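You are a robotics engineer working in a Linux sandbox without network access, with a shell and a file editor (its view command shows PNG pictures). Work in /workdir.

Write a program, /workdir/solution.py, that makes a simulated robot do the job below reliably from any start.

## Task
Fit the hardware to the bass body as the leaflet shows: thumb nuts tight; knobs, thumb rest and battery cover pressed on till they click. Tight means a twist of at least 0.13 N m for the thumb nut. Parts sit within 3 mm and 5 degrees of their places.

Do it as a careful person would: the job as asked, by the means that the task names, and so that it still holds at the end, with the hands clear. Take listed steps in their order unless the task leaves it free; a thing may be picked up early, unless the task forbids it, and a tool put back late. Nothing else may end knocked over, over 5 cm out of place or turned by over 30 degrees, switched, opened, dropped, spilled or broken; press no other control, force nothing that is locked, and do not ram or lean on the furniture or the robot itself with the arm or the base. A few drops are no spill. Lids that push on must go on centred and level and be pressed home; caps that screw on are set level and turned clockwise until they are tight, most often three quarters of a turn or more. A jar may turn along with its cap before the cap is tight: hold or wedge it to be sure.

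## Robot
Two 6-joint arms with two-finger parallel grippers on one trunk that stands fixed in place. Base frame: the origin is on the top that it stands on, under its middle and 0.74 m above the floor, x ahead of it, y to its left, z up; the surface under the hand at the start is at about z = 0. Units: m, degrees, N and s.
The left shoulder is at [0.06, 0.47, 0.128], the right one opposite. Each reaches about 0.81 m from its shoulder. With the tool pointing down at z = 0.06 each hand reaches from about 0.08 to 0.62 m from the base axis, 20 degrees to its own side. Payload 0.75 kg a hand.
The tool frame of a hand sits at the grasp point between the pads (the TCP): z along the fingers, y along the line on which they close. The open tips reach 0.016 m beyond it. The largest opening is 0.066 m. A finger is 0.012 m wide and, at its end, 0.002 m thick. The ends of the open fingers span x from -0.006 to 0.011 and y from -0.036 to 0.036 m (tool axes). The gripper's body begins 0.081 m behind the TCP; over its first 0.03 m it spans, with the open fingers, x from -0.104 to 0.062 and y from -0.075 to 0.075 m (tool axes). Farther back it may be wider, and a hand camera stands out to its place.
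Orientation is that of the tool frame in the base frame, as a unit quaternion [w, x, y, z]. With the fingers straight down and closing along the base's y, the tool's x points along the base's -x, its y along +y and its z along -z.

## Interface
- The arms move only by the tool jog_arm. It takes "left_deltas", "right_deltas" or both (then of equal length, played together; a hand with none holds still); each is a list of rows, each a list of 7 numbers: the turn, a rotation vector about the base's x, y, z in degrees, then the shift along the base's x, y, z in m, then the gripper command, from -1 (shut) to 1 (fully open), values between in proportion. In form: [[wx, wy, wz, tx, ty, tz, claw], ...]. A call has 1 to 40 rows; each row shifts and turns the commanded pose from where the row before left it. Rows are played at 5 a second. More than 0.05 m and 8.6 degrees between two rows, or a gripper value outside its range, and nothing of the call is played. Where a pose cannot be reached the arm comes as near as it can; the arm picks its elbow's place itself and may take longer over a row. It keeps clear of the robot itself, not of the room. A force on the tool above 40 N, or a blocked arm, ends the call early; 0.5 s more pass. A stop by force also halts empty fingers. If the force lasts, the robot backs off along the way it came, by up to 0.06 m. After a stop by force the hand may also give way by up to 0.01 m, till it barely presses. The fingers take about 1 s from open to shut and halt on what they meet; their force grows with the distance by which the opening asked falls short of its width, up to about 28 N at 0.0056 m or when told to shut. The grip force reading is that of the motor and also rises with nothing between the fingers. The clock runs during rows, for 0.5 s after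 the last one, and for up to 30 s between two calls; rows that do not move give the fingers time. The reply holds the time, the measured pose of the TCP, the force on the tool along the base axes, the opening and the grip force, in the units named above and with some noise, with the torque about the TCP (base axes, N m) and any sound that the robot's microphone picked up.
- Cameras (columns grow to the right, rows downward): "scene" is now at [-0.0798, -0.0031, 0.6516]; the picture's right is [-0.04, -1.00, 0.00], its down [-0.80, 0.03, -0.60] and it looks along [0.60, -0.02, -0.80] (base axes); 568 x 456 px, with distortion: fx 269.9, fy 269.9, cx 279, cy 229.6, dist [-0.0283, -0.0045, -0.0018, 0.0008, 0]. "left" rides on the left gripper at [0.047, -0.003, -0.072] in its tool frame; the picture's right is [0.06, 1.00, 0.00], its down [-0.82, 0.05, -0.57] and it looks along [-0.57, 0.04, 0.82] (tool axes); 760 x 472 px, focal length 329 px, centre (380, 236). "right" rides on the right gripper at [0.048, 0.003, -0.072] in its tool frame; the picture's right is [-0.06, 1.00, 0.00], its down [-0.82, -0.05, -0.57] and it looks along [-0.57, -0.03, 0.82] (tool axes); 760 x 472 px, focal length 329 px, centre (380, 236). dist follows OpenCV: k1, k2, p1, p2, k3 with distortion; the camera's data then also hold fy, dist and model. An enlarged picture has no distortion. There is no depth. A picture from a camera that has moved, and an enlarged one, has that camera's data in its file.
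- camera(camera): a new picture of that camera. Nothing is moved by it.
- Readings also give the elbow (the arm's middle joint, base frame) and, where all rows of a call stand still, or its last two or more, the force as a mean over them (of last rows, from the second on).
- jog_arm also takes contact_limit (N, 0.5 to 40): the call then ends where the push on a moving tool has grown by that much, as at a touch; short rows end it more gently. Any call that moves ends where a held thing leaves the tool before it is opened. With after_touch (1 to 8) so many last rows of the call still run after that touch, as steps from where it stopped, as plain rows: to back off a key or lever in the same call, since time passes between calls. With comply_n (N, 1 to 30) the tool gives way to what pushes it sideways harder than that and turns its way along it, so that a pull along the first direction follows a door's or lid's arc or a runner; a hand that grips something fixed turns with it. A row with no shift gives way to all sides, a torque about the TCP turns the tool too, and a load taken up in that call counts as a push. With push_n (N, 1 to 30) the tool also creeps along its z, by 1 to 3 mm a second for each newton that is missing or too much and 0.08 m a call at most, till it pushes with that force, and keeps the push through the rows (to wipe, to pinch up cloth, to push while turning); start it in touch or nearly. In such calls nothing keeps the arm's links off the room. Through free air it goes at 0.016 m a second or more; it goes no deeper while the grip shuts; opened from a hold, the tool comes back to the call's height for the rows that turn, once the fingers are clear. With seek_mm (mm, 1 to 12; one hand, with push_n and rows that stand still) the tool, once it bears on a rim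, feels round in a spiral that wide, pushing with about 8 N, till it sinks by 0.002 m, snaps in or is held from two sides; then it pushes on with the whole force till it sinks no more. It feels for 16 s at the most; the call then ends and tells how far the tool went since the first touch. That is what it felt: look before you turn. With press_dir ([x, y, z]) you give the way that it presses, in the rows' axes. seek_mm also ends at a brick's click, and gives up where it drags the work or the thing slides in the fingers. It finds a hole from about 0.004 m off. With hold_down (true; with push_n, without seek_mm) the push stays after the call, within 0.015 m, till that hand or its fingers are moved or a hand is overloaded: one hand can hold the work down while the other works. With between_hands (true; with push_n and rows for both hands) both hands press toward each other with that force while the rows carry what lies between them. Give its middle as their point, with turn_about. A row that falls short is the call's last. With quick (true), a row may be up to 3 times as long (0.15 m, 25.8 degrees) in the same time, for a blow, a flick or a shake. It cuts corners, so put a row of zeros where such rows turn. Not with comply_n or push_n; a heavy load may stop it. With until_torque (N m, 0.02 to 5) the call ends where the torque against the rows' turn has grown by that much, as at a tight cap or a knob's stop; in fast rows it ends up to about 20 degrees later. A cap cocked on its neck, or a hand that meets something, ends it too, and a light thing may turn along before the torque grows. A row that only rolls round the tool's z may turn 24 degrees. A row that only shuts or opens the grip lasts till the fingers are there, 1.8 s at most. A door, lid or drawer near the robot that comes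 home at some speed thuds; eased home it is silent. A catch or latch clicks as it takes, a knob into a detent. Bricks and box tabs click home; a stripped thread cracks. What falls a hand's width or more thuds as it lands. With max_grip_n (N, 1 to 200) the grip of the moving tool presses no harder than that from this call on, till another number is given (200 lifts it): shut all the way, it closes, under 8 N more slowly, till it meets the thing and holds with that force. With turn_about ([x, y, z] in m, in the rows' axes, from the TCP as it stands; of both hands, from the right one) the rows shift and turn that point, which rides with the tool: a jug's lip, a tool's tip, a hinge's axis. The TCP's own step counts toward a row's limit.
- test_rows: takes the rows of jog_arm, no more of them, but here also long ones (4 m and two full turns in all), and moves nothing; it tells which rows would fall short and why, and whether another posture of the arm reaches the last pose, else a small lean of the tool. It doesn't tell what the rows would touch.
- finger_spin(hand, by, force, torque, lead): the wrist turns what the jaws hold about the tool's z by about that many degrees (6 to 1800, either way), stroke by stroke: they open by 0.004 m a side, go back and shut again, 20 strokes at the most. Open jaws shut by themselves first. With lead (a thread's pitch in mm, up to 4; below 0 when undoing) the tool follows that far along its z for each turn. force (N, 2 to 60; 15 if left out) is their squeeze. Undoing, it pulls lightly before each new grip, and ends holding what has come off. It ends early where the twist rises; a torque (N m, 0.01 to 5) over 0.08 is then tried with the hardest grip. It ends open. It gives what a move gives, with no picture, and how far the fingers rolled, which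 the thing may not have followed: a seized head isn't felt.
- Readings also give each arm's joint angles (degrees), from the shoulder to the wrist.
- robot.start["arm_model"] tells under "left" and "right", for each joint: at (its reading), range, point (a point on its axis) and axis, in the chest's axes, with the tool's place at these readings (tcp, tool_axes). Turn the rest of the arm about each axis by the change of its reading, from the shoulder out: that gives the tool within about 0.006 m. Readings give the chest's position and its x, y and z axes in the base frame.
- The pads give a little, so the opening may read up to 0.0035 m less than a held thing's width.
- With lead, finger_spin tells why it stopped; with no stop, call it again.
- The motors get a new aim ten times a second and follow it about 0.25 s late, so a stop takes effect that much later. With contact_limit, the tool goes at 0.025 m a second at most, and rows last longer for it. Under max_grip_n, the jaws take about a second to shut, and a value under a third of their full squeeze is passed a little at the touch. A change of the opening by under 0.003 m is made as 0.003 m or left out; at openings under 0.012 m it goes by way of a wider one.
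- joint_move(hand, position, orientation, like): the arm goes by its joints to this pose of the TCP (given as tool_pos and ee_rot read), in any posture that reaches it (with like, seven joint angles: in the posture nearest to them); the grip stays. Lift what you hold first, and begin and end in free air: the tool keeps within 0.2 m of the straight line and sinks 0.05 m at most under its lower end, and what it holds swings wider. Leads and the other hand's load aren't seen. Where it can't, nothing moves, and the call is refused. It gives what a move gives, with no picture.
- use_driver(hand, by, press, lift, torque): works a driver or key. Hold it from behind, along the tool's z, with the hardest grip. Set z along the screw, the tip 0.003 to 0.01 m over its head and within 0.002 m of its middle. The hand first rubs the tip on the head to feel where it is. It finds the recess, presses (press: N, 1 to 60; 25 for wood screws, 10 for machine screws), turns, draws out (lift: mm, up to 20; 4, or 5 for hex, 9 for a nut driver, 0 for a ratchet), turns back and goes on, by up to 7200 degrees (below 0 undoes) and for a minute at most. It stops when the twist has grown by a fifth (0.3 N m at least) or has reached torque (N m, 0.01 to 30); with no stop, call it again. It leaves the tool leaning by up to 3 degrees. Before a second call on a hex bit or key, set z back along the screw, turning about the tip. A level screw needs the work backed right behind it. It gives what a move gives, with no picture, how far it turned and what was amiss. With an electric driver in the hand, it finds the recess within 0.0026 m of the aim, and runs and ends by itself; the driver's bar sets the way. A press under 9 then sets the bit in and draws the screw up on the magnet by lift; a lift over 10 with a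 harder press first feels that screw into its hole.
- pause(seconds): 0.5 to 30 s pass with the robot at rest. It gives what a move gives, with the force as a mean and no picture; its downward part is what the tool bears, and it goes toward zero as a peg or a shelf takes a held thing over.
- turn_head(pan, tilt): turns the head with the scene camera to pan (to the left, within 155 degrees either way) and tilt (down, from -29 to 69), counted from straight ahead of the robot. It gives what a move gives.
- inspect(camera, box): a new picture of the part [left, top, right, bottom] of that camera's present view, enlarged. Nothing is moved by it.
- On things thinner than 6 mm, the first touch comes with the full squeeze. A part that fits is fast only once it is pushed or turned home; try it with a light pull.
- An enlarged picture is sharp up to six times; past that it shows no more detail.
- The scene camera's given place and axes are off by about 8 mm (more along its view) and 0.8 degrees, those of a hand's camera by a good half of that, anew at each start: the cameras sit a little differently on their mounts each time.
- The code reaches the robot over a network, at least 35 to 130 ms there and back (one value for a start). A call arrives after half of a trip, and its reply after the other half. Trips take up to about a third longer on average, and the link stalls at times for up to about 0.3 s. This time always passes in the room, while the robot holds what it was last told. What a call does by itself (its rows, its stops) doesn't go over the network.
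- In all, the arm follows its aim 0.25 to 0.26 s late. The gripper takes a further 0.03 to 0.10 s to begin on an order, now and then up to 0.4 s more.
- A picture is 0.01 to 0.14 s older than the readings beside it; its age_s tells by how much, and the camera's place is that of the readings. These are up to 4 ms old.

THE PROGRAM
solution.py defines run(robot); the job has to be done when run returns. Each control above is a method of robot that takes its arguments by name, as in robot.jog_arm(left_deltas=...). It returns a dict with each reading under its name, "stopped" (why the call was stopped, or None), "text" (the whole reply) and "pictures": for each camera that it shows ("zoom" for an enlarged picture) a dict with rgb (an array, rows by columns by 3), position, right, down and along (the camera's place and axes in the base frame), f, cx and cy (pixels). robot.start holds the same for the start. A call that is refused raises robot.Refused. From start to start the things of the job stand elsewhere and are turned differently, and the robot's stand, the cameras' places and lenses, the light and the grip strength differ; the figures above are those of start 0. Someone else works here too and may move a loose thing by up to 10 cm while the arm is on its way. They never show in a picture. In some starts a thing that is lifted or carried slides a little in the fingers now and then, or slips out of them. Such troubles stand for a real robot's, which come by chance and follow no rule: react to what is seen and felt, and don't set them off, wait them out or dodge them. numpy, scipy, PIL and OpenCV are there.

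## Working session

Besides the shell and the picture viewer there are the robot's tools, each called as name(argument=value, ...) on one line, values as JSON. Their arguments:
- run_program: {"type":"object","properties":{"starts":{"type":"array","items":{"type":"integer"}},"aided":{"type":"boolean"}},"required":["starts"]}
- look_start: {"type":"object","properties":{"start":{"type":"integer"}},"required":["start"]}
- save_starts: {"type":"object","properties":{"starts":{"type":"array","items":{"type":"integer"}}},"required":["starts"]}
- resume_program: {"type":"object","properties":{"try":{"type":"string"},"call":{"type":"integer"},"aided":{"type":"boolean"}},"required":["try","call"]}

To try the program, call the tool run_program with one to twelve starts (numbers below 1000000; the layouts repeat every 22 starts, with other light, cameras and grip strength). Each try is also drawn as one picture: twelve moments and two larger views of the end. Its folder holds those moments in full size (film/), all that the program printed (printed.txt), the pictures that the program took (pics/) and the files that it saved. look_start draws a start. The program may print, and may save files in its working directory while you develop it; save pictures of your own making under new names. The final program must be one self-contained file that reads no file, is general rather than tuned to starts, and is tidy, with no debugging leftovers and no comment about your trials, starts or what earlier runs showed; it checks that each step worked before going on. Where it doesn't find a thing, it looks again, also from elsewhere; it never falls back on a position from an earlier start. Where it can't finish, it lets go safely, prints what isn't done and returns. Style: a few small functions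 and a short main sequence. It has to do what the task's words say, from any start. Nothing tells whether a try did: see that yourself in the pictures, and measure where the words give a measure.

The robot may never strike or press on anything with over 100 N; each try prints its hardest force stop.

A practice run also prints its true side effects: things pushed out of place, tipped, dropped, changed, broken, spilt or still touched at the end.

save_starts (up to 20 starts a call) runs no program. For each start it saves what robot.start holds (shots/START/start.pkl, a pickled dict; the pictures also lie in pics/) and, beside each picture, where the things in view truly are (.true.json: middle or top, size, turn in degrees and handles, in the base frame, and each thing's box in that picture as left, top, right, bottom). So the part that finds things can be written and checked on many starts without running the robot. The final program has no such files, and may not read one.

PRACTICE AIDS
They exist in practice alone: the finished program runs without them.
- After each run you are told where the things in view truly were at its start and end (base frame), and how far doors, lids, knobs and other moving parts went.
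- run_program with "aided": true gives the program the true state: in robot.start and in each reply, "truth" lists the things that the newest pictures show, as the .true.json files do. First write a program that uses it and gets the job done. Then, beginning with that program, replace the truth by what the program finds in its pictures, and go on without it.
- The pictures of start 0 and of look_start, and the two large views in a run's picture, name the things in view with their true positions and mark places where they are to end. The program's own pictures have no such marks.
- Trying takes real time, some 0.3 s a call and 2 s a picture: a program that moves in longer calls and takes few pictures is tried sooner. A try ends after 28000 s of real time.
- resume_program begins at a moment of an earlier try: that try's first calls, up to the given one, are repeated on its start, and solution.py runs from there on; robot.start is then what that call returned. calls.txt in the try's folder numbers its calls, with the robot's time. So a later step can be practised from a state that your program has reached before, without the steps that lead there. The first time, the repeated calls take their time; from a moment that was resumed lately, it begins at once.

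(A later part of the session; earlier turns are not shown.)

```bash
cd /workdir; cat src/h_plan.py src/i_bench.py
```

```text
# ---------------------------------------------------------------- planning

def lattice(*ranges, pitch):
    """Points that fill a box, its faces included."""
    return np.array(list(product(*[np.linspace(low, high, int(np.ceil((high - low) / pitch)) + 1)
                                   for low, high in ranges])))


HAND_POINTS = np.vstack([lattice((-30, 30), (-76, 76), (-125, -80), pitch=30),
                         lattice((-104, -45), (-23, 23), (-150, -80), pitch=30),
                         lattice((38, 62), (-12, 12), (-90, -60), pitch=30),
                         lattice((-30, 30), (-30, 30), (-230, -150), pitch=60)])
LINK_POINTS = (np.array([(1, 0, 0), (-1, 0, 0), (0, 1, 0), (0, -1, 0), (0, 0, -1)])
               * np.array([60, 50, 35, 35, 35])[:, None, None])


def finger_points(opening):
    return np.vstack([wedge[:4] + share * (wedge[[6, 4, 7, 5]] - wedge[:4])
                      for wedge in fingers(opening) for share in (0, 0.1, 0.2, 0.35, 0.6)] + knuckles(opening))


def bulk_points(kind):
    return lattice(*zip(kind.low, kind.high), pitch=8)


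class Relief:
    """The height of all that the arms must keep clear of, seen from above."""
    CORNER, CELL, SHAPE = np.array([-400.0, -900.0]), 1.5, (1200, 900)

    def __init__(self, table, leaflet, body, parts):
        self.height = np.full(self.SHAPE, 1000, np.float32)
        right, left, far = table
        self.lay(loop(far + 385, 885 - right, 0, 0, (far - 415) / 2, (915 + right) / 2), 0)
        self.lay(loop(2000, 400, 0, 0, 0, left + 195), 2)
        self.lay(carry(body, np.c_[BODY_RIM, np.zeros(len(BODY_RIM))]), BODY_TOP)
        for patch in BODY_SLOPES:
            self.lay(carry(body, patch), BODY_TOP - 1, lower=True)
        for rim, depth in POCKETS:
            self.lay(carry(body, rim), BODY_TOP - depth, lower=True)
        for stud in STUDS:
            self.add(carry(body, stud), 1)
        for solid in ROBOT_FEET + [block(150, 80, 20, 0, 900, x=-35)]:
            self.add(solid, 5)
        for x in range(0, 200, 8):
            self.add(carry(leaflet, block(8, 424, 0, 0, min((x + 8) * 262 / 151, 262), x=x + 4)), 8)
        for part in parts:
            for solid in part.kind.shape.solids:
                self.add(carry(part.pose, solid), 3 if part.place is None else 0.3)

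    def lay(self, points, height, lower=False):
        mask = np.zeros(self.SHAPE, np.uint8)
        paint(mask, points, self.CORNER, self.CELL, 1)
        self.height[(mask > 0) & ((self.height > height) | (not lower))] = height

    def add(self, solid, margin):
        plan = solid[:, None, :2] + margin * circle(2, 0)[:, :2]
        hull = cv2.convexHull(plan.reshape(-1, 2).astype(np.float32))[:, 0]
        low = np.clip(np.floor((hull.min(0) - self.CORNER) / self.CELL).astype(int), 0, None)
        high = np.ceil((hull.max(0) - self.CORNER) / self.CELL).astype(int) + 1
        window = self.height[low[1]:high[1], low[0]:high[0]]
        mask = np.zeros(window.shape, np.uint8)
        if mask.size:
            paint(mask, hull, self.CORNER + low * self.CELL, self.CELL, 1)
            np.maximum(window, mask * np.float32(solid[:, 2].max()), out=window)

    def under(self, points):
        cells = np.rint((points[..., :2] - self.CORNER) / self.CELL).astype(int)
        return self.height[np.clip(cells[..., 1], 0, self.SHAPE[0] - 1), np.clip(cells[..., 0], 0, self.SHAPE[1] - 1)]

    def above(self, poses, points):
        """For each pose, the least height of its points over the relief."""
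        points = carry(poses, points)
        return (points[..., 2] - self.under(points)).min(-1)

    def clearance(self, arm, joints, load):
        """The least height over the relief of the arm's links, its hand, and the points of a load."""
        tool, (bend, elbow, wrist) = forward(arm.shoulder, joints)
        links = np.stack([bend, elbow, wrist, (2 * elbow + wrist) / 3, (elbow + 2 * wrist) / 3], -2)
        links = links[..., None, :] + LINK_POINTS
        hand = carry(tool, HAND_POINTS)
        off_shoulder = (np.linalg.norm(hand[..., :2] - arm.shoulder[:2], axis=-1)
                        - np.interp(hand[..., 2], (160, 230, 270), (115, 88, 0)))
        return np.minimum.reduce([(links[..., 2] - self.under(links)).min((-1, -2)), off_shoulder.min(-1),
                                  (hand[..., 2] - self.under(hand)).min(-1) - 6, self.above(tool, load)])


@dataclass(eq=False)
class Grasp:
    tool: np.ndarray  # in the part's frame
    width: float
    opening: float  # of the fingers on their way to the part and from it


@dataclass
class Leg:
    """One carrying of a part by one arm, either to its place or to a spot from which it is taken again."""
    cost: float
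    arm: Arm
    grasp: Grasp
    start: np.ndarray
    goal: np.ndarray
    final: bool = False


def tool_at(tips, yaw, lean, centre=TIPS):
    """The pose of a tool that points down, leans about its closing axis and has its tips at a point."""
    return upright(*tips, yaw) @ twist(np.r_[0, lean, 0, 0, 0, 0]) @ FINGERS_DOWN @ pose_of(None, -centre)


def fitting_grasps(kind, spare=14):
    """Grasps from above, with which the part can be fitted."""
    centre = TIPS * [kind.fixing != "screw", 1, 1]
    sides = [(0, kind.size[1]), (np.pi / 2, kind.size[0])][:2 if kind.ways else 1]
    return [Grasp(tool_at((*kind.middle[:2], kind.tips), yaw + flip, lean, centre), width, min(width + spare, FULL_OPENING))
            for yaw, width in sides if width < WIDEST_GRASP for flip in ((0, np.pi) if kind.ways == 1 else (0,))
            for lean in np.array([0, 4, -4, 8, -8, 16, -16, 24, -24, 32, -32, 40, -40]) * DEG]


def turning_grasps(kind, spare):
    """Grasps on the part's middle from all around."""
    frames = [turn([0, 0, np.pi / 2]), np.eye(3), turn([np.pi / 2, 0, 0])]
    return [Grasp(pose_of(frame, kind.middle) @ tool_at((0, 0, 0), flip, lean) @ upright(z=2), width,
                  min(width + spare, FULL_OPENING))
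            for frame, width in zip(frames, kind.size) if width < WIDEST_GRASP
            for flip in (0, np.pi) for lean in np.arange(0, 360, 11.25) * DEG]


def backed_off(tool, distance):
    return tool @ upright(z=-distance)


def lean_of(tools):
    return np.pi - tilt_of(tools)


def strain(arm, tools, rise):
    """How awkward it is to work at these tool poses and so many mm above them; infinite if out of reach."""
    joints = arm.solve(np.stack([tools, upright(z=rise) @ tools]))
    cost = np.maximum(42 - joints[1, ..., 2] / DEG, 0) / 15 + np.maximum(np.abs(joints[0, ..., 5]) / DEG - 90, 0) / 150
    for mishap in arm.mishaps:
        alike = np.sum(tools[..., :3, :3] * mishap[:3, :3], (-1, -2)) > 1 + 2 * np.cos(25 * DEG)
        cost += 1.5 * (alike & (np.linalg.norm(tools[..., :3, 3] - mishap[:3, 3], axis=-1) < 60))
    return np.where((arm.room_to_move(joints).min(0) > 0) & (lean_of(tools) < 62 * DEG), cost, np.inf), joints[0]


def rate_grasps(relief, arm, kind, poses, grasps, fitting=False):
    """The cost of each grasp on a part that stands at each pose, and the symmetric pose that gives it."""
    poses = np.array(poses)[:, None] @ kind.turns
    tools = poses[:, None] @ np.array([grasp.tool for grasp in grasps])[:, None]
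    costs, joints = strain(arm, tools, kind.travel + 5 if fitting else 12)
    costs += lean_of(tools) / DEG / (25 if not fitting else 2 if kind.fixing == "screw" else 7)
    for index, grasp in enumerate(grasps):
        possible = np.isfinite(costs[:, index])
        load = np.vstack([finger_points(grasp.width + 6 if fitting else grasp.opening), finger_points(grasp.width + 2)])
        clear = relief.clearance(arm, joints[:, index][possible], load) > 0.7 - kind.sink * fitting
        costs[:, index][possible] += np.where(clear, max(grasp.width - 42, 0) / 25, np.inf)
    best = costs.argmin(2)
    return costs.min(2), poses[np.arange(len(poses))[:, None], best]


def free_spots(relief, kind, rest, centre):
    """Poses around a point in which the part can rest free on the table or on the body, and what each costs."""
    grid = lattice(*[(middle - 190, middle + 190) for middle in centre[:2]], pitch=15)
    yaws = np.arange(0, 2 / max(kind.ways, 1), 1 / 12 if kind.ways else 2) * np.pi
    spots = np.array([upright(x, y, 0, yaw) for yaw in yaws for x, y in grid])
    spots[:, 2, 3] = relief.under(spots[:, :3, 3])
    spots = spots[np.isin(spots[:, 2, 3], (0, BODY_TOP))]
    half = np.abs(rest[:2, :3]) @ kind.size / 2
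    around = lattice(*zip(-half - 8, half + 8), (0, 0), pitch=5)
    spots = spots[relief.above(spots, around) >= 0]
    borne = (relief.under(carry(spots, around)) == spots[:, 2, 3, None])
    spots = spots[borne.mean(1) >= (1 if kind.size.max() < WIDEST_GRASP else 0.7)]
    return spots @ rest, np.linalg.norm(spots[:, :2, 3] - centre[:2], axis=1) / 1000 + spots[:, 2, 3] / 100


def cheapest(costs, count):
    return [index for index in np.argsort(costs)[:count] if np.isfinite(costs[index])]


class Planner:
    """Chooses the arm and the grasp for one part's next move."""
    RELAY_COST = 1.5

    def __init__(self, relief, arms, part):
        self.relief, self.arms, self.part, self.kind = relief, arms, part, part.kind

    def rate(self, arm, poses, grasps, fitting=False):
        return rate_grasps(self.relief, arm, self.kind, poses, grasps, fitting)

    def rate_taking(self, arm, grasps):
        """Costs and poses for taking the part where it lies."""
        return [rated[0] for rated in self.rate(arm, [self.part.pose], grasps)]

    def laying(self, arm, grasps, taking, spots, spot_costs):
        """The best leg that takes the part with one of the grasps and sets it on one of the spots."""
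        costs, starts = taking
        chosen = cheapest(costs + lean_of(spots[0] @ np.array([grasp.tool for grasp in grasps])) ** 2, 6)
        if not chosen:
            return []
        laying, goals = self.rate(arm, spots, [grasps[index] for index in chosen])
        laying += costs[chosen] + spot_costs[:, None]
        spot, index = np.unravel_index(laying.argmin(), laying.shape)
        return [Leg(laying[spot, index], arm, grasps[chosen[index]], starts[chosen[index]], goals[spot, index])]

    def toward(self, seat, spare):
        """Legs that bring an upright part to its seat, or to a spot from which it gets there better."""
        grasps, legs = fitting_grasps(self.kind, spare), []
        taking = {arm: self.rate_taking(arm, grasps) for arm in self.arms}
        fitting = {arm: [rated[0] for rated in self.rate(arm, [seat], grasps, True)] for arm in self.arms}
        for arm in self.arms:
            legs += [Leg(*entry, True) for entry in zip(taking[arm][0] + fitting[arm][0], [arm] * len(grasps), grasps,
                                                        taking[arm][1], fitting[arm][1])]
        least = sum(min(costs.min() for costs, _ in rated.values()) for rated in (taking, fitting))
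        if min(leg.cost for leg in legs) > least + self.RELAY_COST:
            spots, spot_costs = free_spots(self.relief, self.kind, np.eye(4), (300, 0))
            onward = np.full(len(spots), np.inf)
            for arm in self.arms:
                for index in cheapest(fitting[arm][0], 5):
                    onward = np.minimum(onward, self.rate(arm, spots, [grasps[index]])[0][:, 0] + fitting[arm][0][index])
            for arm in self.arms:
                legs += self.laying(arm, grasps, taking[arm], spots, spot_costs + onward + self.RELAY_COST)
        return legs

    def turning(self, rest, spare):
        """Legs that set a fallen part down in a resting pose."""
        grasps = turning_grasps(self.kind, spare)
        spots = free_spots(self.relief, self.kind, rest, self.part.pose[:2, 3])
        return sum((self.laying(arm, grasps, self.rate_taking(arm, grasps), *spots) for arm in self.arms), [])

    def choices(self, seat):
        if tilt_of(self.part.pose) < 5 * DEG:
            yield from (self.toward(seat, spare) for spare in (14, 7))
        yield from (self.turning(rest, spare) for rest in (np.eye(4), self.kind.on_side) for spare in (14, 7))

    def next_leg(self, seat):
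        for legs in self.choices(seat):
            leg = min(legs, key=lambda leg: leg.cost, default=None)
            if leg and np.isfinite(leg.cost):
                return leg
        raise Trouble(f"no hand can take the {self.kind.name}")


def overhead(arm, tool, rise, pull):
    """Joint angles for a pose above the given one, drawn toward the shoulder by pull mm or as far as needed."""
    inward = np.r_[arm.shoulder[:2] - tool[:2, 3], 0]
    pulls = np.arange(min(pull, max(norm(inward) - 300, 0)), 300, 10)
    joints = arm.solve(np.array([moved(tool, np.r_[0, 0, 0, rise * UP + way * inward / norm(inward)]) for way in pulls]))
    return joints[np.argmax(joints[:, 2] > 28 * DEG)]


def within_reach(arm, tool):
    return forward(arm.shoulder, overhead(arm, tool, 0, 0))[0]


def joint_path(arm, stations):
    """Joint angles, one per row, that lead through the stations."""
    path = []
    for before, after in zip(stations, stations[1:]):
        way = norm(gap(forward(arm.shoulder, after)[0], forward(arm.shoulder, before)[0])[3:])
        rows = int(max(way / 28, np.abs(after - before).max() / (7 * DEG))) + 1
        path += [before + share * (after - before) for share in np.linspace(0, 1, rows + 1)[1:]]


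def plan_route(relief, arm, goal, load):
    """The lowest path to a tool pose on which arm and load keep well clear of everything."""
    ends = [arm.tool, goal]
    first, last = arm.joints, arm.solve(goal)
    lowest = [carry(end, load)[:, 2].min() for end in ends]
    routes = [[first, last]] + [
        [first] + [overhead(arm, end, max(height - low, 0), pull) for end, low in zip(ends, lowest)] + [last]
        for height, pull in ((45, 0), (62, 0), (88, 0), (110, 50), (150, 120), (200, 200))]
    rated = []
    for route in routes:
        path = joint_path(arm, route)
        knots = np.vstack([first, path])
        dense = np.vstack([knots[:-1] + share * np.diff(knots, axis=0) for share in (0.25, 0.5, 0.75, 1)])
        tools = forward(arm.shoulder, dense)[0]
        from_ends = np.min([np.linalg.norm(tools[:, :3, 3] - end[:3, 3], axis=1) for end in ends], 0)
        spare = (relief.clearance(arm, dense, load) - np.minimum(0.5 * from_ends - 3, 16)).min()
        rated.append((min(spare, 0), path))
    spare, path = max(rated, key=lambda entry: entry[0])
    if spare < -12:
        raise Trouble("no clear way for the arm")
    return path


# ---------------------------------------------------------------- the bench

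HEAD_TILT, WHOLE_TABLE = 58, (20, 80, 548, 355)
SEARCH_ORDER = ["pickup", "control plate", "bridge plate", "preamp", "battery", "battery cover", "thumb rest", "knob",
                "thumb nut", "saddle"]


def note(*words):
    pass


def snap(*words, **more):
    pass


def checkpoint(*words):
    pass


class Bench:
    """What is known of the table: the room, the body and every part."""

    def __init__(self, robot):
        self.robot = robot
        self.arms = [Arm(robot, hand) for hand in SHOULDERS]
        self.parts, self.working, self.last_seen, self.body_in_doubt = [], None, None, False
        self.table = self.leaflet = self.body = self.grain = self.scene_pose = None

    def relief(self, without=None):
        return Relief(self.table, self.leaflet, self.body, [part for part in self.parts if part is not without])

    def travel(self, arm, goal):
        """Moves a hand and its load through free air, as near to the goal as is safe; the other hand parks first."""
        if self.working not in (None, arm):
            self.park()
        self.working = arm
        relief, load = self.relief(arm.held), finger_points(arm.claw if arm.held is None else arm.opening)
        if arm.held is not None:
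            load = np.vstack([load, carry(arm.grip, bulk_points(arm.held.kind))])
        goal = within_reach(arm, raised(goal, np.clip(8 - relief.above(goal, load), 0, 25)))
        arm.follow(plan_route(relief, arm, goal, load))

    def park(self):
        if self.working is not None:
            self.travel(self.working, parking_pose(self.working))
        self.working = None

    def scene(self, box, zoom):
        """The scene camera's view of a box of its picture, joined from enlarged tiles."""
        shape = self.robot.start["pictures"]["scene"]["rgb"].shape
        size = np.array(shape[1::-1]) / zoom
        counts = np.maximum(np.ceil((np.subtract(box[2:], box[:2]) - 0.1 * size) / (0.9 * size)), 1).astype(int)
        middles = [(box[i] + box[i + 2]) / 2 + (np.arange(counts[i]) - (counts[i] - 1) / 2) * 0.9 * size[i]
                   for i in (0, 1)]
        tiles = [enlarge(self.robot, "scene", (x, y), shape, zoom) for y in middles[1] for x in middles[0]]
        return join_tiles(tiles, picture_pose(tiles[0]) if self.scene_pose is None else self.scene_pose)

    def scene_of(self, points, zoom):
        plain = View(self.robot.start["pictures"]["scene"], self.scene_pose)
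        pixels = plain.project(points)
        return self.scene(np.r_[pixels.min(0), pixels.max(0)], zoom)

    def hide_fixtures(self, view):
        """Leaves only the bare table unhidden."""
        right, left, far = self.table
        view.hidden |= ~silhouette(view, loop(far + 20, left - right - 16, 0, 0, far / 2 - 18, (left + right) / 2))
        view.hide([LEAFLET], self.leaflet, 3)
        view.hide(ROBOT_FEET, np.eye(4), 5)
        walls = [np.array([(*corner, z) for corner in side for z in (0, -BODY_TOP)])
                 for side in zip(BODY_RIM, np.roll(BODY_RIM, 1, 0))]
        view.hide(walls, self.body, 3)
        top = view.project(carry(self.body, np.insert(BODY_RIM, 2, 0, axis=1)))
        cv2.fillPoly(view.hidden, [top.astype(np.int32)], 1)

    def move_body(self, pose):
        """Notes the body's new pose; what lies on it has gone along."""
        body = upright(*pose[:2, 3], BODY_TOP, yaw_of(pose))
        for part in self.parts:
            if part.place is not None:
                part.pose = body @ part.place
        self.body = body

    def hide_parts(self, view, body, but=None):
        """Marks the known parts as hidden; with but, only those that may stand in front of that one."""
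        poses = {part: part.pose if part.place is None else body @ part.place for part in self.parts}
        poses.update({arm.held: arm.tool @ arm.grip for arm in self.arms if arm.held})
        tops = {part: carry(pose, part.kind.points)[:, 2].max() for part, pose in poses.items()}
        for part, pose in poses.items():
            if part is not but and tops[part] > tops.get(but, 0) - 2:
                view.hide(part.kind.shape.solids, pose, 1.5)

    def sight_body(self, arm):
        """The body's pose as this arm has it just here, and the picture that shows it."""
        picture, body = arm.look().picture, self.body
        for searched in (False, True):
            view = arm.view(picture)
            self.hide_parts(view, body)
            view.hide(STUDS, body, 2)
            assumed = view.pose
            patches = self.grain.place_camera(view, body, spread((0.25, 0.25, 1.5), 3))
            note("  body", patches, gap(assumed @ inverse(view.pose) @ body, self.body))
            if patches >= 15:
                body = assumed @ inverse(view.pose) @ body
                self.move_body(body)
                return body, picture
            view.pose = assumed
            if not searched:
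                body = self.grain.search(view, body)
        snap("nobody", view, [(BODY, self.body)])
        self.body_in_doubt = True
        raise Trouble("the body is not where it was")

    def lose(self, part, point):
        self.parts.remove(part)
        self.last_seen = point


def parking_pose(arm):
    return upright(300, arm.shoulder[1], 280) @ FINGERS_DOWN


def survey(bench):
    """Finds the body, the leaflet and the table's edges; returns the view of the whole table."""
    for arm in bench.arms:
        arm.jump(parking_pose(arm))
    bench.robot.turn_head(pan=0, tilt=HEAD_TILT)
    view = bench.scene(WHOLE_TABLE, 3)
    body = find_body(view)
    bench.scene_pose, bench.body = levelled(view.pose, body.pose)
    close = bench.scene_of(carry(bench.body, np.insert(BODY_RIM * 0.9, 2, 0, axis=1)), 5)
    body = refine(close, BODY, bench.body, spread(1, 10), 1.5)
    if body.support < 0.6:
        raise Trouble("the body was not found")
    bench.grain = Grain(close, body.pose)
    bench.scene_pose, bench.body = levelled(close.pose, body.pose)
    view.pose = bench.scene_pose
    bench.leaflet = find_leaflet(view).pose
    view.hide([LEAFLET], bench.leaflet, 3)
    bench.table = find_table(view)
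    return view


def list_parts(bench, view):
    """Lists the parts that the scene camera's view shows on the table."""
    view.pose = bench.scene_pose
    bench.hide_fixtures(view)
    maps = colour_maps(view)
    for kind in sorted(KINDS, key=lambda kind: SEARCH_ORDER.index(kind.name)):
        for score, pose in find_kind(view, kind, len(kind.places), maps):
            bench.parts.append(Part(kind, upright(*pose[:2, 3], 0, yaw_of(pose))))
            taken = silhouette(view, carry(pose, kind.points), 2)
            view.hidden[taken] = 1
            for colour in maps.values():
                colour[taken] = 0
            note("found", kind.name, score, pose[:2, 3])


# ---------------------------------------------------------------- calibration

def fit_fingers(arm, view):
    """Where the finger wedges are seen, in the tool frame that the camera's given place implies."""
    view.pose, shape = arm.mount, Shape(fingers(arm.opening))
    view.hidden[:] = 1
    view.hidden[:400, 120:-120] = 0
    starts = [pose for z in range(-15, 16, 3) for pose in search(view, shape, [upright(z=z)], 13, 1, 2)]
    return max((refine(view, shape, np.eye(4), spread(0.45, 5), 1.5, start=pose) for pose in starts),
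               key=lambda fit: fit.strength)


def viewpoints(bench, arm, count):
    """Tool poses in varied postures from which the hand's camera looks at the body from well above it."""
    bearing = np.arctan2(*(bench.body[:2, 3] - arm.shoulder[:2])[::-1])
    tools = []
    for x, y, roll, out, side, distance in product((-20, 50, 120), (-50, 0, 50), (-75, -35, 0, 35, 75), (-12, 0, 22),
                                                   (-18, 0, 18), (200, 250)):
        tool = (upright(yaw=bearing) @ twist(np.r_[side * DEG, -out * DEG, 0, 0, 0, 0]) @ upright(yaw=roll * DEG)
                @ FINGERS_DOWN)
        tool[:3, 3] = carry(bench.body, (x, y, 0)) - carry(tool @ arm.eye, (0, -0.2 * distance, distance))
        tools.append(tool)
    tools = np.array(tools)
    joints = arm.solve(tools)
    usable = ((arm.room_to_move(joints) > 6 * DEG) & ((tools @ arm.eye)[:, 2, 2] < -0.62) & (tools[:, 2, 3] > 125)
              & (bench.relief().clearance(arm, joints, finger_points(FULL_OPENING)) > 50))
    tools, joints = tools[usable], joints[usable] * [2, 1.5, 1.5, 1, 1, 0.7]
    chosen = [np.linalg.norm(joints - joints.mean(0), axis=1).argmin()]
    while len(chosen) < count:
        chosen.append(np.linalg.norm(joints[:, None] - joints[chosen], axis=2).min(1).argmax())
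    return tools[chosen[:1] + sorted(chosen[1:], key=lambda index: joints[index, 5])]


def adjust(bench, sightings, body, eyes):
    """Fits each arm's joint offsets, shoulder and camera, and the body's place, to the sightings of the body."""
    doubts = np.r_[np.full(6, 2.5 * DEG), 0.7, 0.7, 2, spread(0.4, (0.4, 0.4, 0.8))]

    def misses(values):
        bench.body = moved(body, np.r_[0, 0, values[:3] * [1 * DEG, 12, 12], 0])
        for arm, own in zip(bench.arms, values[3:].reshape(2, -1) * doubts):
            arm.offsets, arm.shoulder = own[:6], arm.nominal_shoulder + own[6:9]
            arm.eye = twist(own[9:]) @ eyes.get(arm, arm.mount)
        return np.concatenate([values] + [
            gap(bench.body @ camera, forward(arm.shoulder, read + arm.offsets)[0] @ arm.eye) / spread(0.12, 0.6)
            for arm, read, camera in sightings])

    return misses(optimize.least_squares(misses, np.zeros(3 + 2 * len(doubts)), loss="soft_l1", f_scale=2).x)


def calibrate(bench):
    """Learns where each hand and its camera truly are for given readings."""
    body, sightings, eyes = bench.body, [], {}
    for arm in bench.arms:
        best = Fit(np.eye(4))
        for tool in viewpoints(bench, arm, 8):
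            bench.travel(arm, tool)
            view = arm.look()
            if best.support < 0.85:
                seen = fit_fingers(arm, View(view.picture, arm.mount))
                best = max(best, seen, key=lambda fit: fit.strength)
                eyes[arm] = arm.eye = inverse(best.pose) @ arm.mount
                view = arm.view(view.picture)
            view.hide(STUDS, bench.body, 5)
            patches = bench.grain.place_camera(view, bench.body, spread(5, 25), True)
            if patches >= 30:
                sightings.append((arm, arm.read, inverse(bench.body) @ view.pose))
                residual = adjust(bench, sightings, body, eyes)
            note("cal", arm.hand, patches, best.support, np.std(residual[33:]))
        if sum(sighting[0] is arm for sighting in sightings) < 4:
            raise Trouble(f"the {arm.hand} hand's camera did not see the body")
    bench.park()
    shift = bench.body @ inverse(body)
    bench.scene_pose, bench.leaflet = shift @ bench.scene_pose, shift @ bench.leaflet
```

```bash
cd /workdir; cat src/j_handle.py src/k_fitting.py
```

```text
# ---------------------------------------------------------------- handling parts

def close_view(arm, kind, pose, picture=None, most=3.5):
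    """A view from the hand's camera, enlarged so that the part fills about half of it."""
    plain = View(arm.robot.start["pictures"][arm.hand], arm.tool @ arm.eye)
    pixels = plain.project(carry(pose, kind.points))
    zoom = min((0.55 * np.array(plain.rgb.shape[1::-1]) / np.ptp(pixels, axis=0)).min(), most)
    if zoom > 1.3:
        return arm.look(carry(pose, kind.middle), zoom)
    return arm.look() if picture is None else arm.view(picture)


def sight_loose(bench, arm, part, pose):
    """Looks for a loose part near a pose, from close by, and notes where it lies."""
    kind = part.kind
    view = close_view(arm, kind, pose, most=2)
    bench.hide_parts(view, bench.body, but=part)
    yaws = np.arange(-9, 9.1, 150 / kind.size.max()) * DEG if kind.ways or abs(pose[2, 2]) < 0.9 else [0]
    poses = [moved(pose, np.r_[0, 0, yaw, 0, 0, z]) for yaw in yaws for z in (0, -5, 5)]
    starts = search(view, kind.shape, poses, 12 + kind.size.max() / 4, 1 if kind.size.max() < WIDEST_GRASP else 1.5, 6)
    fit = max((refine(view, kind.shape, start, spread((0.6, 0.6, 3), 4), 2) for start in starts),
              key=lambda fit: fit.support + fit.strength)
    snap("part", view, [(kind.shape, fit.pose)])
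    note("  sight", kind.name, fit.support, fit.strength, fit.seen, gap(fit.pose, pose))
    if fit.support < 0.55 or fit.seen < 0.4:
        bench.lose(part, pose[:3, 3])
        raise Trouble(f"the {kind.name} is not where it was")
    part.pose = moved(pose, gap(fit.pose, pose) * [0, 0, 1, 1, 1, 1])


def sight_held(arm, picture=None, height=100.0):
    """Measures how the held part lies in the fingers, where it may have slid; height is that above its place."""
    kind, pose, axes = arm.held.kind, arm.tool @ arm.grip, arm.tool[:3, :3]
    shape, view = kind.showing(height), close_view(arm, kind, pose, picture)
    fit = refine(view, shape, pose, spread(1, (1.5, 0.5, 1)), 1.5, axes)
    pivot = arm.tool @ pose_of(None, TIPS)
    slides = [pivot @ twist(np.r_[0, tilt * DEG, 0, x, 0, z]) @ inverse(pivot) @ pose
              for tilt in (0, -6, 6) for x in (0, -3, 3) for z in (0, -3, 3, 6)]
    slid = max((refine(view, shape, pose, spread((1.5, 6, 1.5), (4, 0.5, 4)), 1.5, axes, start) for start in slides),
               key=lambda fit: fit.support)
    note("  held", fit.support, slid.support, fit.seen, gap(inverse(arm.tool) @ fit.pose, arm.grip), gap(inverse(arm.tool) @ slid.pose, arm.grip))
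    fit = slid if slid.support > fit.support + 0.05 else fit
    snap("held", view, [(shape, fit.pose)])
    if fit.support < 0.4:
        raise Trouble(f"the {kind.name} does not lie in the fingers as it should")
    arm.grip = inverse(arm.tool) @ fit.pose


def close_on(arm, tool):
    """Lowers the open fingers to a pose and shuts them with the full grip."""
    for _ in range(2):
        arm.glide(tool, 4)
        note("  down", gap(tool, arm.tool))
        if gap(tool, arm.tool)[5] > -1.4:
            break
    if norm(gap(tool, arm.tool)[3:]) > 4:
        raise Trouble("the hand does not get there")
    arm.set_opening(0, max_grip_n=200)


def take(bench, part, leg):
    """Looks at the part from close by, grips it and lifts it a little."""
    arm, grasp, kind = leg.arm, leg.grasp, part.kind
    tool = leg.start @ grasp.tool
    over_top = (carry(leg.start, kind.points)[:, 2].max() - carry(tool, TIPS)[2]) / np.cos(lean_of(tool))
    bench.travel(arm, backed_off(tool, over_top + 25))
    if arm.claw < grasp.opening - 5:
        arm.set_opening(grasp.opening)
    sight_loose(bench, arm, part, leg.start)
    tool = part.pose @ grasp.tool
    if norm(gap(part.pose, leg.start)[3:]) > 10:
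        raise Trouble(f"the {kind.name} has been moved")
    arm.claw = grasp.opening
    note("  settle", arm.settle(backed_off(tool, min(over_top, 12) + 4), 1.0))
    close_on(arm, tool)
    note("  grip", arm.opening, grasp.width, arm.reply[arm.hand + "_gripper_force"], gap(tool, arm.tool))
    if not -5 < arm.opening - grasp.width < 2:
        bench.lose(part, part.pose[:3, 3])
        arm.set_opening(grasp.opening)
        raise Trouble(f"the fingers missed the {kind.name}")
    arm.held, arm.grip = part, inverse(arm.tool) @ part.pose
    arm.grip[1, 3] += carry(inverse(grasp.tool), kind.middle)[1] - carry(arm.grip, kind.middle)[1]
    arm.glide(raised(arm.tool, 12), 3)


def let_go(arm, opening):
    arm.set_opening(opening)
    arm.held = None
    arm.glide(within_reach(arm, backed_off(arm.tool, 25)))


def set_down(bench, arm, goal, opening):
    """Sets the held part down in a pose on a free spot."""
    part = arm.held
    bench.travel(arm, raised(goal, 20) @ inverse(arm.grip))
    sight_held(arm)
    arm.settle(raised(goal, 5) @ inverse(arm.grip), 1.5)
    arm.push(3, 6)
    note("  laid", gap(arm.tool @ arm.grip, goal))
    part.pose = moved(goal, gap(arm.tool @ arm.grip, goal) * [0, 0, 1, 1, 1, 0])
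    let_go(arm, opening)


# ---------------------------------------------------------------- fitting parts

NUDGES = [(0, 0), (0, 0), (0.6, 0), (-0.6, 0), (0, 0.6), (0, -0.6), (1.1, 0), (-1.1, 0)]
NUT_PITCH, NUT_DROP, NUT_STROKE, NUT_OPENING = 1.0, 6.2, 160 * DEG, 29.0
SNUG_TORQUE, TIGHT_TORQUE = 0.1, 0.2


def plate_under(bench, kind):
    return next((part for part in bench.parts if part.kind.name == kind.plate), None)


def seat_of(bench, kind, place):
    """The part's place in the body's frame, allowing for the way in which its plate lies."""
    plate = plate_under(bench, kind)
    return place if plate is None else plate.place @ inverse(plate.kind.places[0]) @ place


def sight_seat(bench, arm, kind, place):
    """The pose of a place as this arm has it just here, and the picture that shows it."""
    body, picture = bench.sight_body(arm)
    plate = plate_under(bench, kind)
    if plate is not None:
        view = arm.view(picture)
        bench.hide_parts(view, body, but=plate)
        fit = refine(view, plate.kind.shape, body @ plate.place, spread((0.05, 0.05, 0.2), (0.5, 0.5, 0.1)), 1)
        snap("plate", view, [(plate.kind.shape, fit.pose)])
        note("  plate", fit.support, fit.length, gap(inverse(body) @ fit.pose, plate.place), gap(plate.place, plate.kind.places[0]))
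        if fit.support > 0.5:
            plate.place = moved(plate.place, gap(inverse(body) @ fit.pose, plate.place) * [0, 0, 1, 1, 1, 0])
    return body @ seat_of(bench, kind, place), picture


def standing_proud(kind, pose):
    """The height of the highest corner of a part's foot, its pose being given in the frame of its place."""
    return carry(pose, kind.points[kind.points[:, 2] < kind.shape.solids[0][:, 2].min() + 0.1] * [1, 1, 0])[:, 2].max()


def insert(bench, arm, place):
    """Lowers the held part into its place, trying a little to each side where it lands on the rim."""
    kind = arm.held.kind
    bench.travel(arm, raised(bench.body @ place, kind.travel + 22) @ inverse(arm.grip))
    seat, picture = sight_seat(bench, arm, kind, place)
    sight_held(arm, picture)
    for nudge in NUDGES:
        arm.settle(raised(seat, kind.travel + 3) @ inverse(arm.grip), 1.2)
        seat, _ = sight_seat(bench, arm, kind, place)
        aim = moved(raised(seat, kind.travel + 2.5), np.r_[0, 0, 0, arm.tool[:2, :2] @ nudge, 0])
        miss = gap(aim @ inverse(arm.grip), arm.tool)
        if norm(miss[3:5]) > 0.4 or abs(miss[5]) > 2.5:
            miss = arm.settle(aim @ inverse(arm.grip), 0.4, 8)
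        note("  aimed", nudge, miss)
        arm.push(3, 5)
        height = gap(arm.tool @ arm.grip, seat)[5]
        note("  pushed", gap(arm.tool @ arm.grip, seat), arm.reply[arm.hand + "_contact_force"])
        if height < kind.travel - 2.5 and kind.fixing == "lay":
            arm.push(6, 2 + int(height / 2))
        seat, picture = sight_seat(bench, arm, kind, place)
        sight_held(arm, picture, gap(arm.tool @ arm.grip, seat)[5])
        height = standing_proud(kind, inverse(seat) @ arm.tool @ arm.grip)
        note("  IN" if height < kind.entered else "  OUT", height, gap(arm.tool @ arm.grip, seat))
        if height < kind.entered:
            return seat
        arm.glide(raised(arm.tool, kind.travel + 6 - gap(arm.tool @ arm.grip, seat)[5]), 4)
        sight_held(arm)
    raise Trouble(f"the {kind.name} does not go in")


def sight_fitted(bench, part, place):
    """Checks that a part lies at its place; returns how far it stands proud."""
    kind, arm = part.kind, bench.working or look_over(bench, carry(bench.body @ place, part.kind.middle), 150)
    body, picture = bench.sight_body(arm)
    seat = body @ seat_of(bench, kind, place)
    view = close_view(arm, kind, seat, picture)
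    bench.hide_parts(view, body, but=part)
    fit = max((refine(view, kind.showing(height), raised(seat, height), spread((2, 2, 1), (0.6, 0.6, 2)), 1.5)
               for height in np.arange(0, kind.travel + 2, 2)), key=lambda fit: fit.support + fit.strength)
    snap("fitted", view, [(kind.showing(0), fit.pose)])
    note("  fitted", kind.name, fit.support, fit.seen, gap(fit.pose, seat))
    if fit.support < 0.5 or norm(gap(fit.pose, seat)[3:5]) > 2.5:
        bench.lose(part, seat[:3, 3])
        raise Trouble(f"the {kind.name} is not at its place")
    part.place = moved(seat_of(bench, kind, place), gap(inverse(body) @ fit.pose, inverse(body) @ seat) * [0, 0, 1, 1, 1, 0])
    return gap(fit.pose, seat)[5]


def handiest(bench, tools, costs, load, without=None):
    """The arm, and the one of the tool poses, that is easiest to work with and clear of everything."""
    relief, rated = bench.relief(without), []
    for arm in bench.arms:
        own, joints = strain(arm, tools, 12)
        own += costs + 0.7 * (arm is not bench.working) + np.abs(joints[:, 5] - arm.joints[5]) / 10
        own[relief.clearance(arm, joints, load) < 0.7] = np.inf
        rated.append((own.min(), arm, tools[own.argmin()]))
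    cost, arm, tool = min(rated, key=lambda entry: entry[0])
    if not np.isfinite(cost):
        raise Trouble("no hand gets there")
    return arm, tool


def press(bench, part, place, force):
    """Presses a part down with shut fingertips; returns whether it clicked and how far it then stood proud."""
    kind = part.kind
    tools = np.array([tool_at(carry(bench.body @ part.place, kind.pad) + 3 * UP, yaw * DEG, lean * DEG)
                      for yaw in range(0, 360, 15) for lean in (0, 6, -6, 12, -12, 20, -20, 30, -30, 40, -40)])
    arm, tool = handiest(bench, tools, lean_of(tools) / DEG / 10, finger_points(6), part)
    in_place = inverse(bench.body @ seat_of(bench, kind, place)) @ raised(tool, -3)
    bench.travel(arm, raised(tool, max(kind.travel, 15) + 10))
    seat, _ = sight_seat(bench, arm, kind, place)
    arm.claw, clicks = 0, arm.clicks
    note("  over", arm.settle(raised(seat @ in_place, kind.travel + 3), 1.0))
    arm.push(4, 4 + int(kind.travel / 2))
    note("  touch", gap(arm.tool, seat @ in_place))
    arm.push(force, 8)
    note("  pressed", arm.clicks - clicks, gap(arm.tool, seat @ in_place), arm.reply[arm.hand + "_contact_force"])
    seat, _ = sight_seat(bench, arm, kind, place)
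    height = gap(arm.tool, seat @ in_place)[5]
    note("  tips", gap(arm.tool, seat @ in_place))
    arm.glide(within_reach(arm, raised(arm.tool, 12 + max(-carry(place, kind.pad)[2], 0))), 5)
    arm.claw = FULL_OPENING
    arm.glide(within_reach(arm, raised(arm.tool, 15)))
    return arm.clicks > clicks, height


def free_roll(bench, arm, part):
    """The range through which the last joint can turn from where it is, with the hand clear of everything."""
    rolls = np.linspace(-NUT_STROKE, NUT_STROKE, 33)
    joints = np.c_[np.tile(arm.joints[:5], (len(rolls), 1)), rolls + arm.offsets[5]]
    blocked = rolls[bench.relief(part).above(forward(arm.shoulder, joints)[0], HAND_POINTS) < 6]
    return (max(blocked[blocked < arm.read[5]] + 10 * DEG, default=-NUT_STROKE),
            min(blocked[blocked > arm.read[5]] - 10 * DEG, default=NUT_STROKE))


def nut_grip(seat, foot):
    """Where the tool belongs to turn a nut whose foot is so high above its seat."""
    return carry(seat, (0, 0, max(foot + 5.5, 9) + TIPS[2]))


def grips_nut(arm):
    return 17 < arm.opening < 22.5


def run_down(bench, arm, part, place, foot):
    """Turns the nut in the fingers down its stud, stroke by stroke, till it bears."""
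    first, last = free_roll(bench, arm, part)
    note("  roll", first / DEG, last / DEG)
    arm.relax()
    for _ in range(40):
        roll = arm.read[5]
        free = foot > 0.6 + (last - roll) / (2 * np.pi) * NUT_PITCH
        snug = arm.roll(last, (23.5 if free else 8.1) * DEG, until_torque=SNUG_TORQUE, max_grip_n=18 if free else 200)
        foot -= (arm.read[5] - roll) / (2 * np.pi) * NUT_PITCH
        note("  stroke", foot, arm.opening, arm.reply[arm.hand + "_ft_torque"], arm.read[5] / DEG)
        if snug or foot < -1:
            return
        seat, _ = sight_seat(bench, arm, part.kind, place)
        arm.claw = NUT_OPENING
        arm.roll(first, wait=3)
        correction = np.r_[0.5 * np.cross(arm.tool[:3, 2], -seat[:3, 2]), 0.7 * (nut_grip(seat, foot) - arm.tool[:3, 3])]
        note("  regrip", correction)
        arm.claw = 0
        arm.play([correction] + [np.zeros(6)] * 4)
        if not grips_nut(arm):
            return


def grip_nut(bench, part, place, foot):
    """Comes down on a nut that stands on its stud and grips it, with room left to turn it."""
    tools = np.array([upright(*nut_grip(bench.body @ place, foot), yaw * DEG) @ FINGERS_DOWN for yaw in range(0, 360, 10)])
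    ahead = tools[:, None] @ np.array([upright(yaw=roll) for roll in (0.4, 0.8, 1.2)])
    cramped = bench.relief(part).above(ahead, HAND_POINTS).min(1) < 6
    arm, tool = handiest(bench, tools, 3.0 * cramped, finger_points(NUT_OPENING), part)
    tool = tool @ upright(yaw=min(90 * DEG - arm.solve(tool)[5], 0))
    bench.travel(arm, raised(tool, 25))
    tool[:3, 3] = nut_grip(sight_seat(bench, arm, part.kind, place)[0], foot)
    arm.claw = NUT_OPENING + 3
    note("  settle", arm.settle(raised(tool, 9), 0.8))
    close_on(arm, tool)
    note("  grip", arm.opening, gap(tool, arm.tool))
    if not grips_nut(arm):
        raise Trouble("the fingers missed the thumb nut")
    return arm


def wind_up(arm):
    """Turns the gripped nut by small steps; returns whether it has borne the full twist at rest."""
    arm.relax()
    twists = []
    while len(twists) < 12 and max(twists, default=0) < TIGHT_TORQUE + 0.02 and grips_nut(arm):
        arm.play([np.r_[arm.aimed[:, 2] * 1.5 * DEG, 0, 0, 0]] + [np.zeros(6)] * 3)
        twists.append(-arm.tool[:3, 2] @ arm.reply[arm.hand + "_ft_torque"])
    note("  tighten", max(twists) > TIGHT_TORQUE - 0.02, len(twists), np.round(twists, 2), arm.opening)
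    return max(twists) > TIGHT_TORQUE - 0.02


def screw_tight(bench, part, place):
    """Screws a nut that stands on its stud down till it takes the full twist."""
    for _ in range(5):
        foot = sight_fitted(bench, part, place)
        arm = grip_nut(bench, part, place, foot)
        tight = wind_up(arm)
        if not tight:
            run_down(bench, arm, part, place, foot + 1)
        let_go(arm, NUT_OPENING + 3)
        if tight and sight_fitted(bench, part, place) < 3:
            return
    raise Trouble("the thumb nut does not get tight")


def press_home(bench, part, place):
    """Presses a part that lies at its place till it clicks, or is seen or felt to be home."""
    kind = part.kind
    height = sight_fitted(bench, part, place)
    if kind.fixing == "lay" and kind.sink < 5 and height < 1.5:
        return
    for force in (20, 30, 30) if kind.fixing == "click" else (6, 12):
        clicked, height = press(bench, part, place, force)
        sight_fitted(bench, part, place)
        if clicked or (kind.fixing == "lay" and height < 2):
            return
    if height > 1:
        raise Trouble(f"the {kind.name} does not go home")


def put_in(bench, part, leg, place):
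    """Brings the held part to its place and lets go of it there."""
    arm, kind = leg.arm, part.kind
    insert(bench, arm, min(place @ kind.turns, key=lambda turned: norm(gap(bench.body @ turned, leg.goal)[:3])))
    part.place, part.pose, arm.held = place, bench.body @ place, None
    if kind.fixing == "screw":
        run_down(bench, arm, part, place, NUT_DROP)
    let_go(arm, leg.grasp.width + 8)
```

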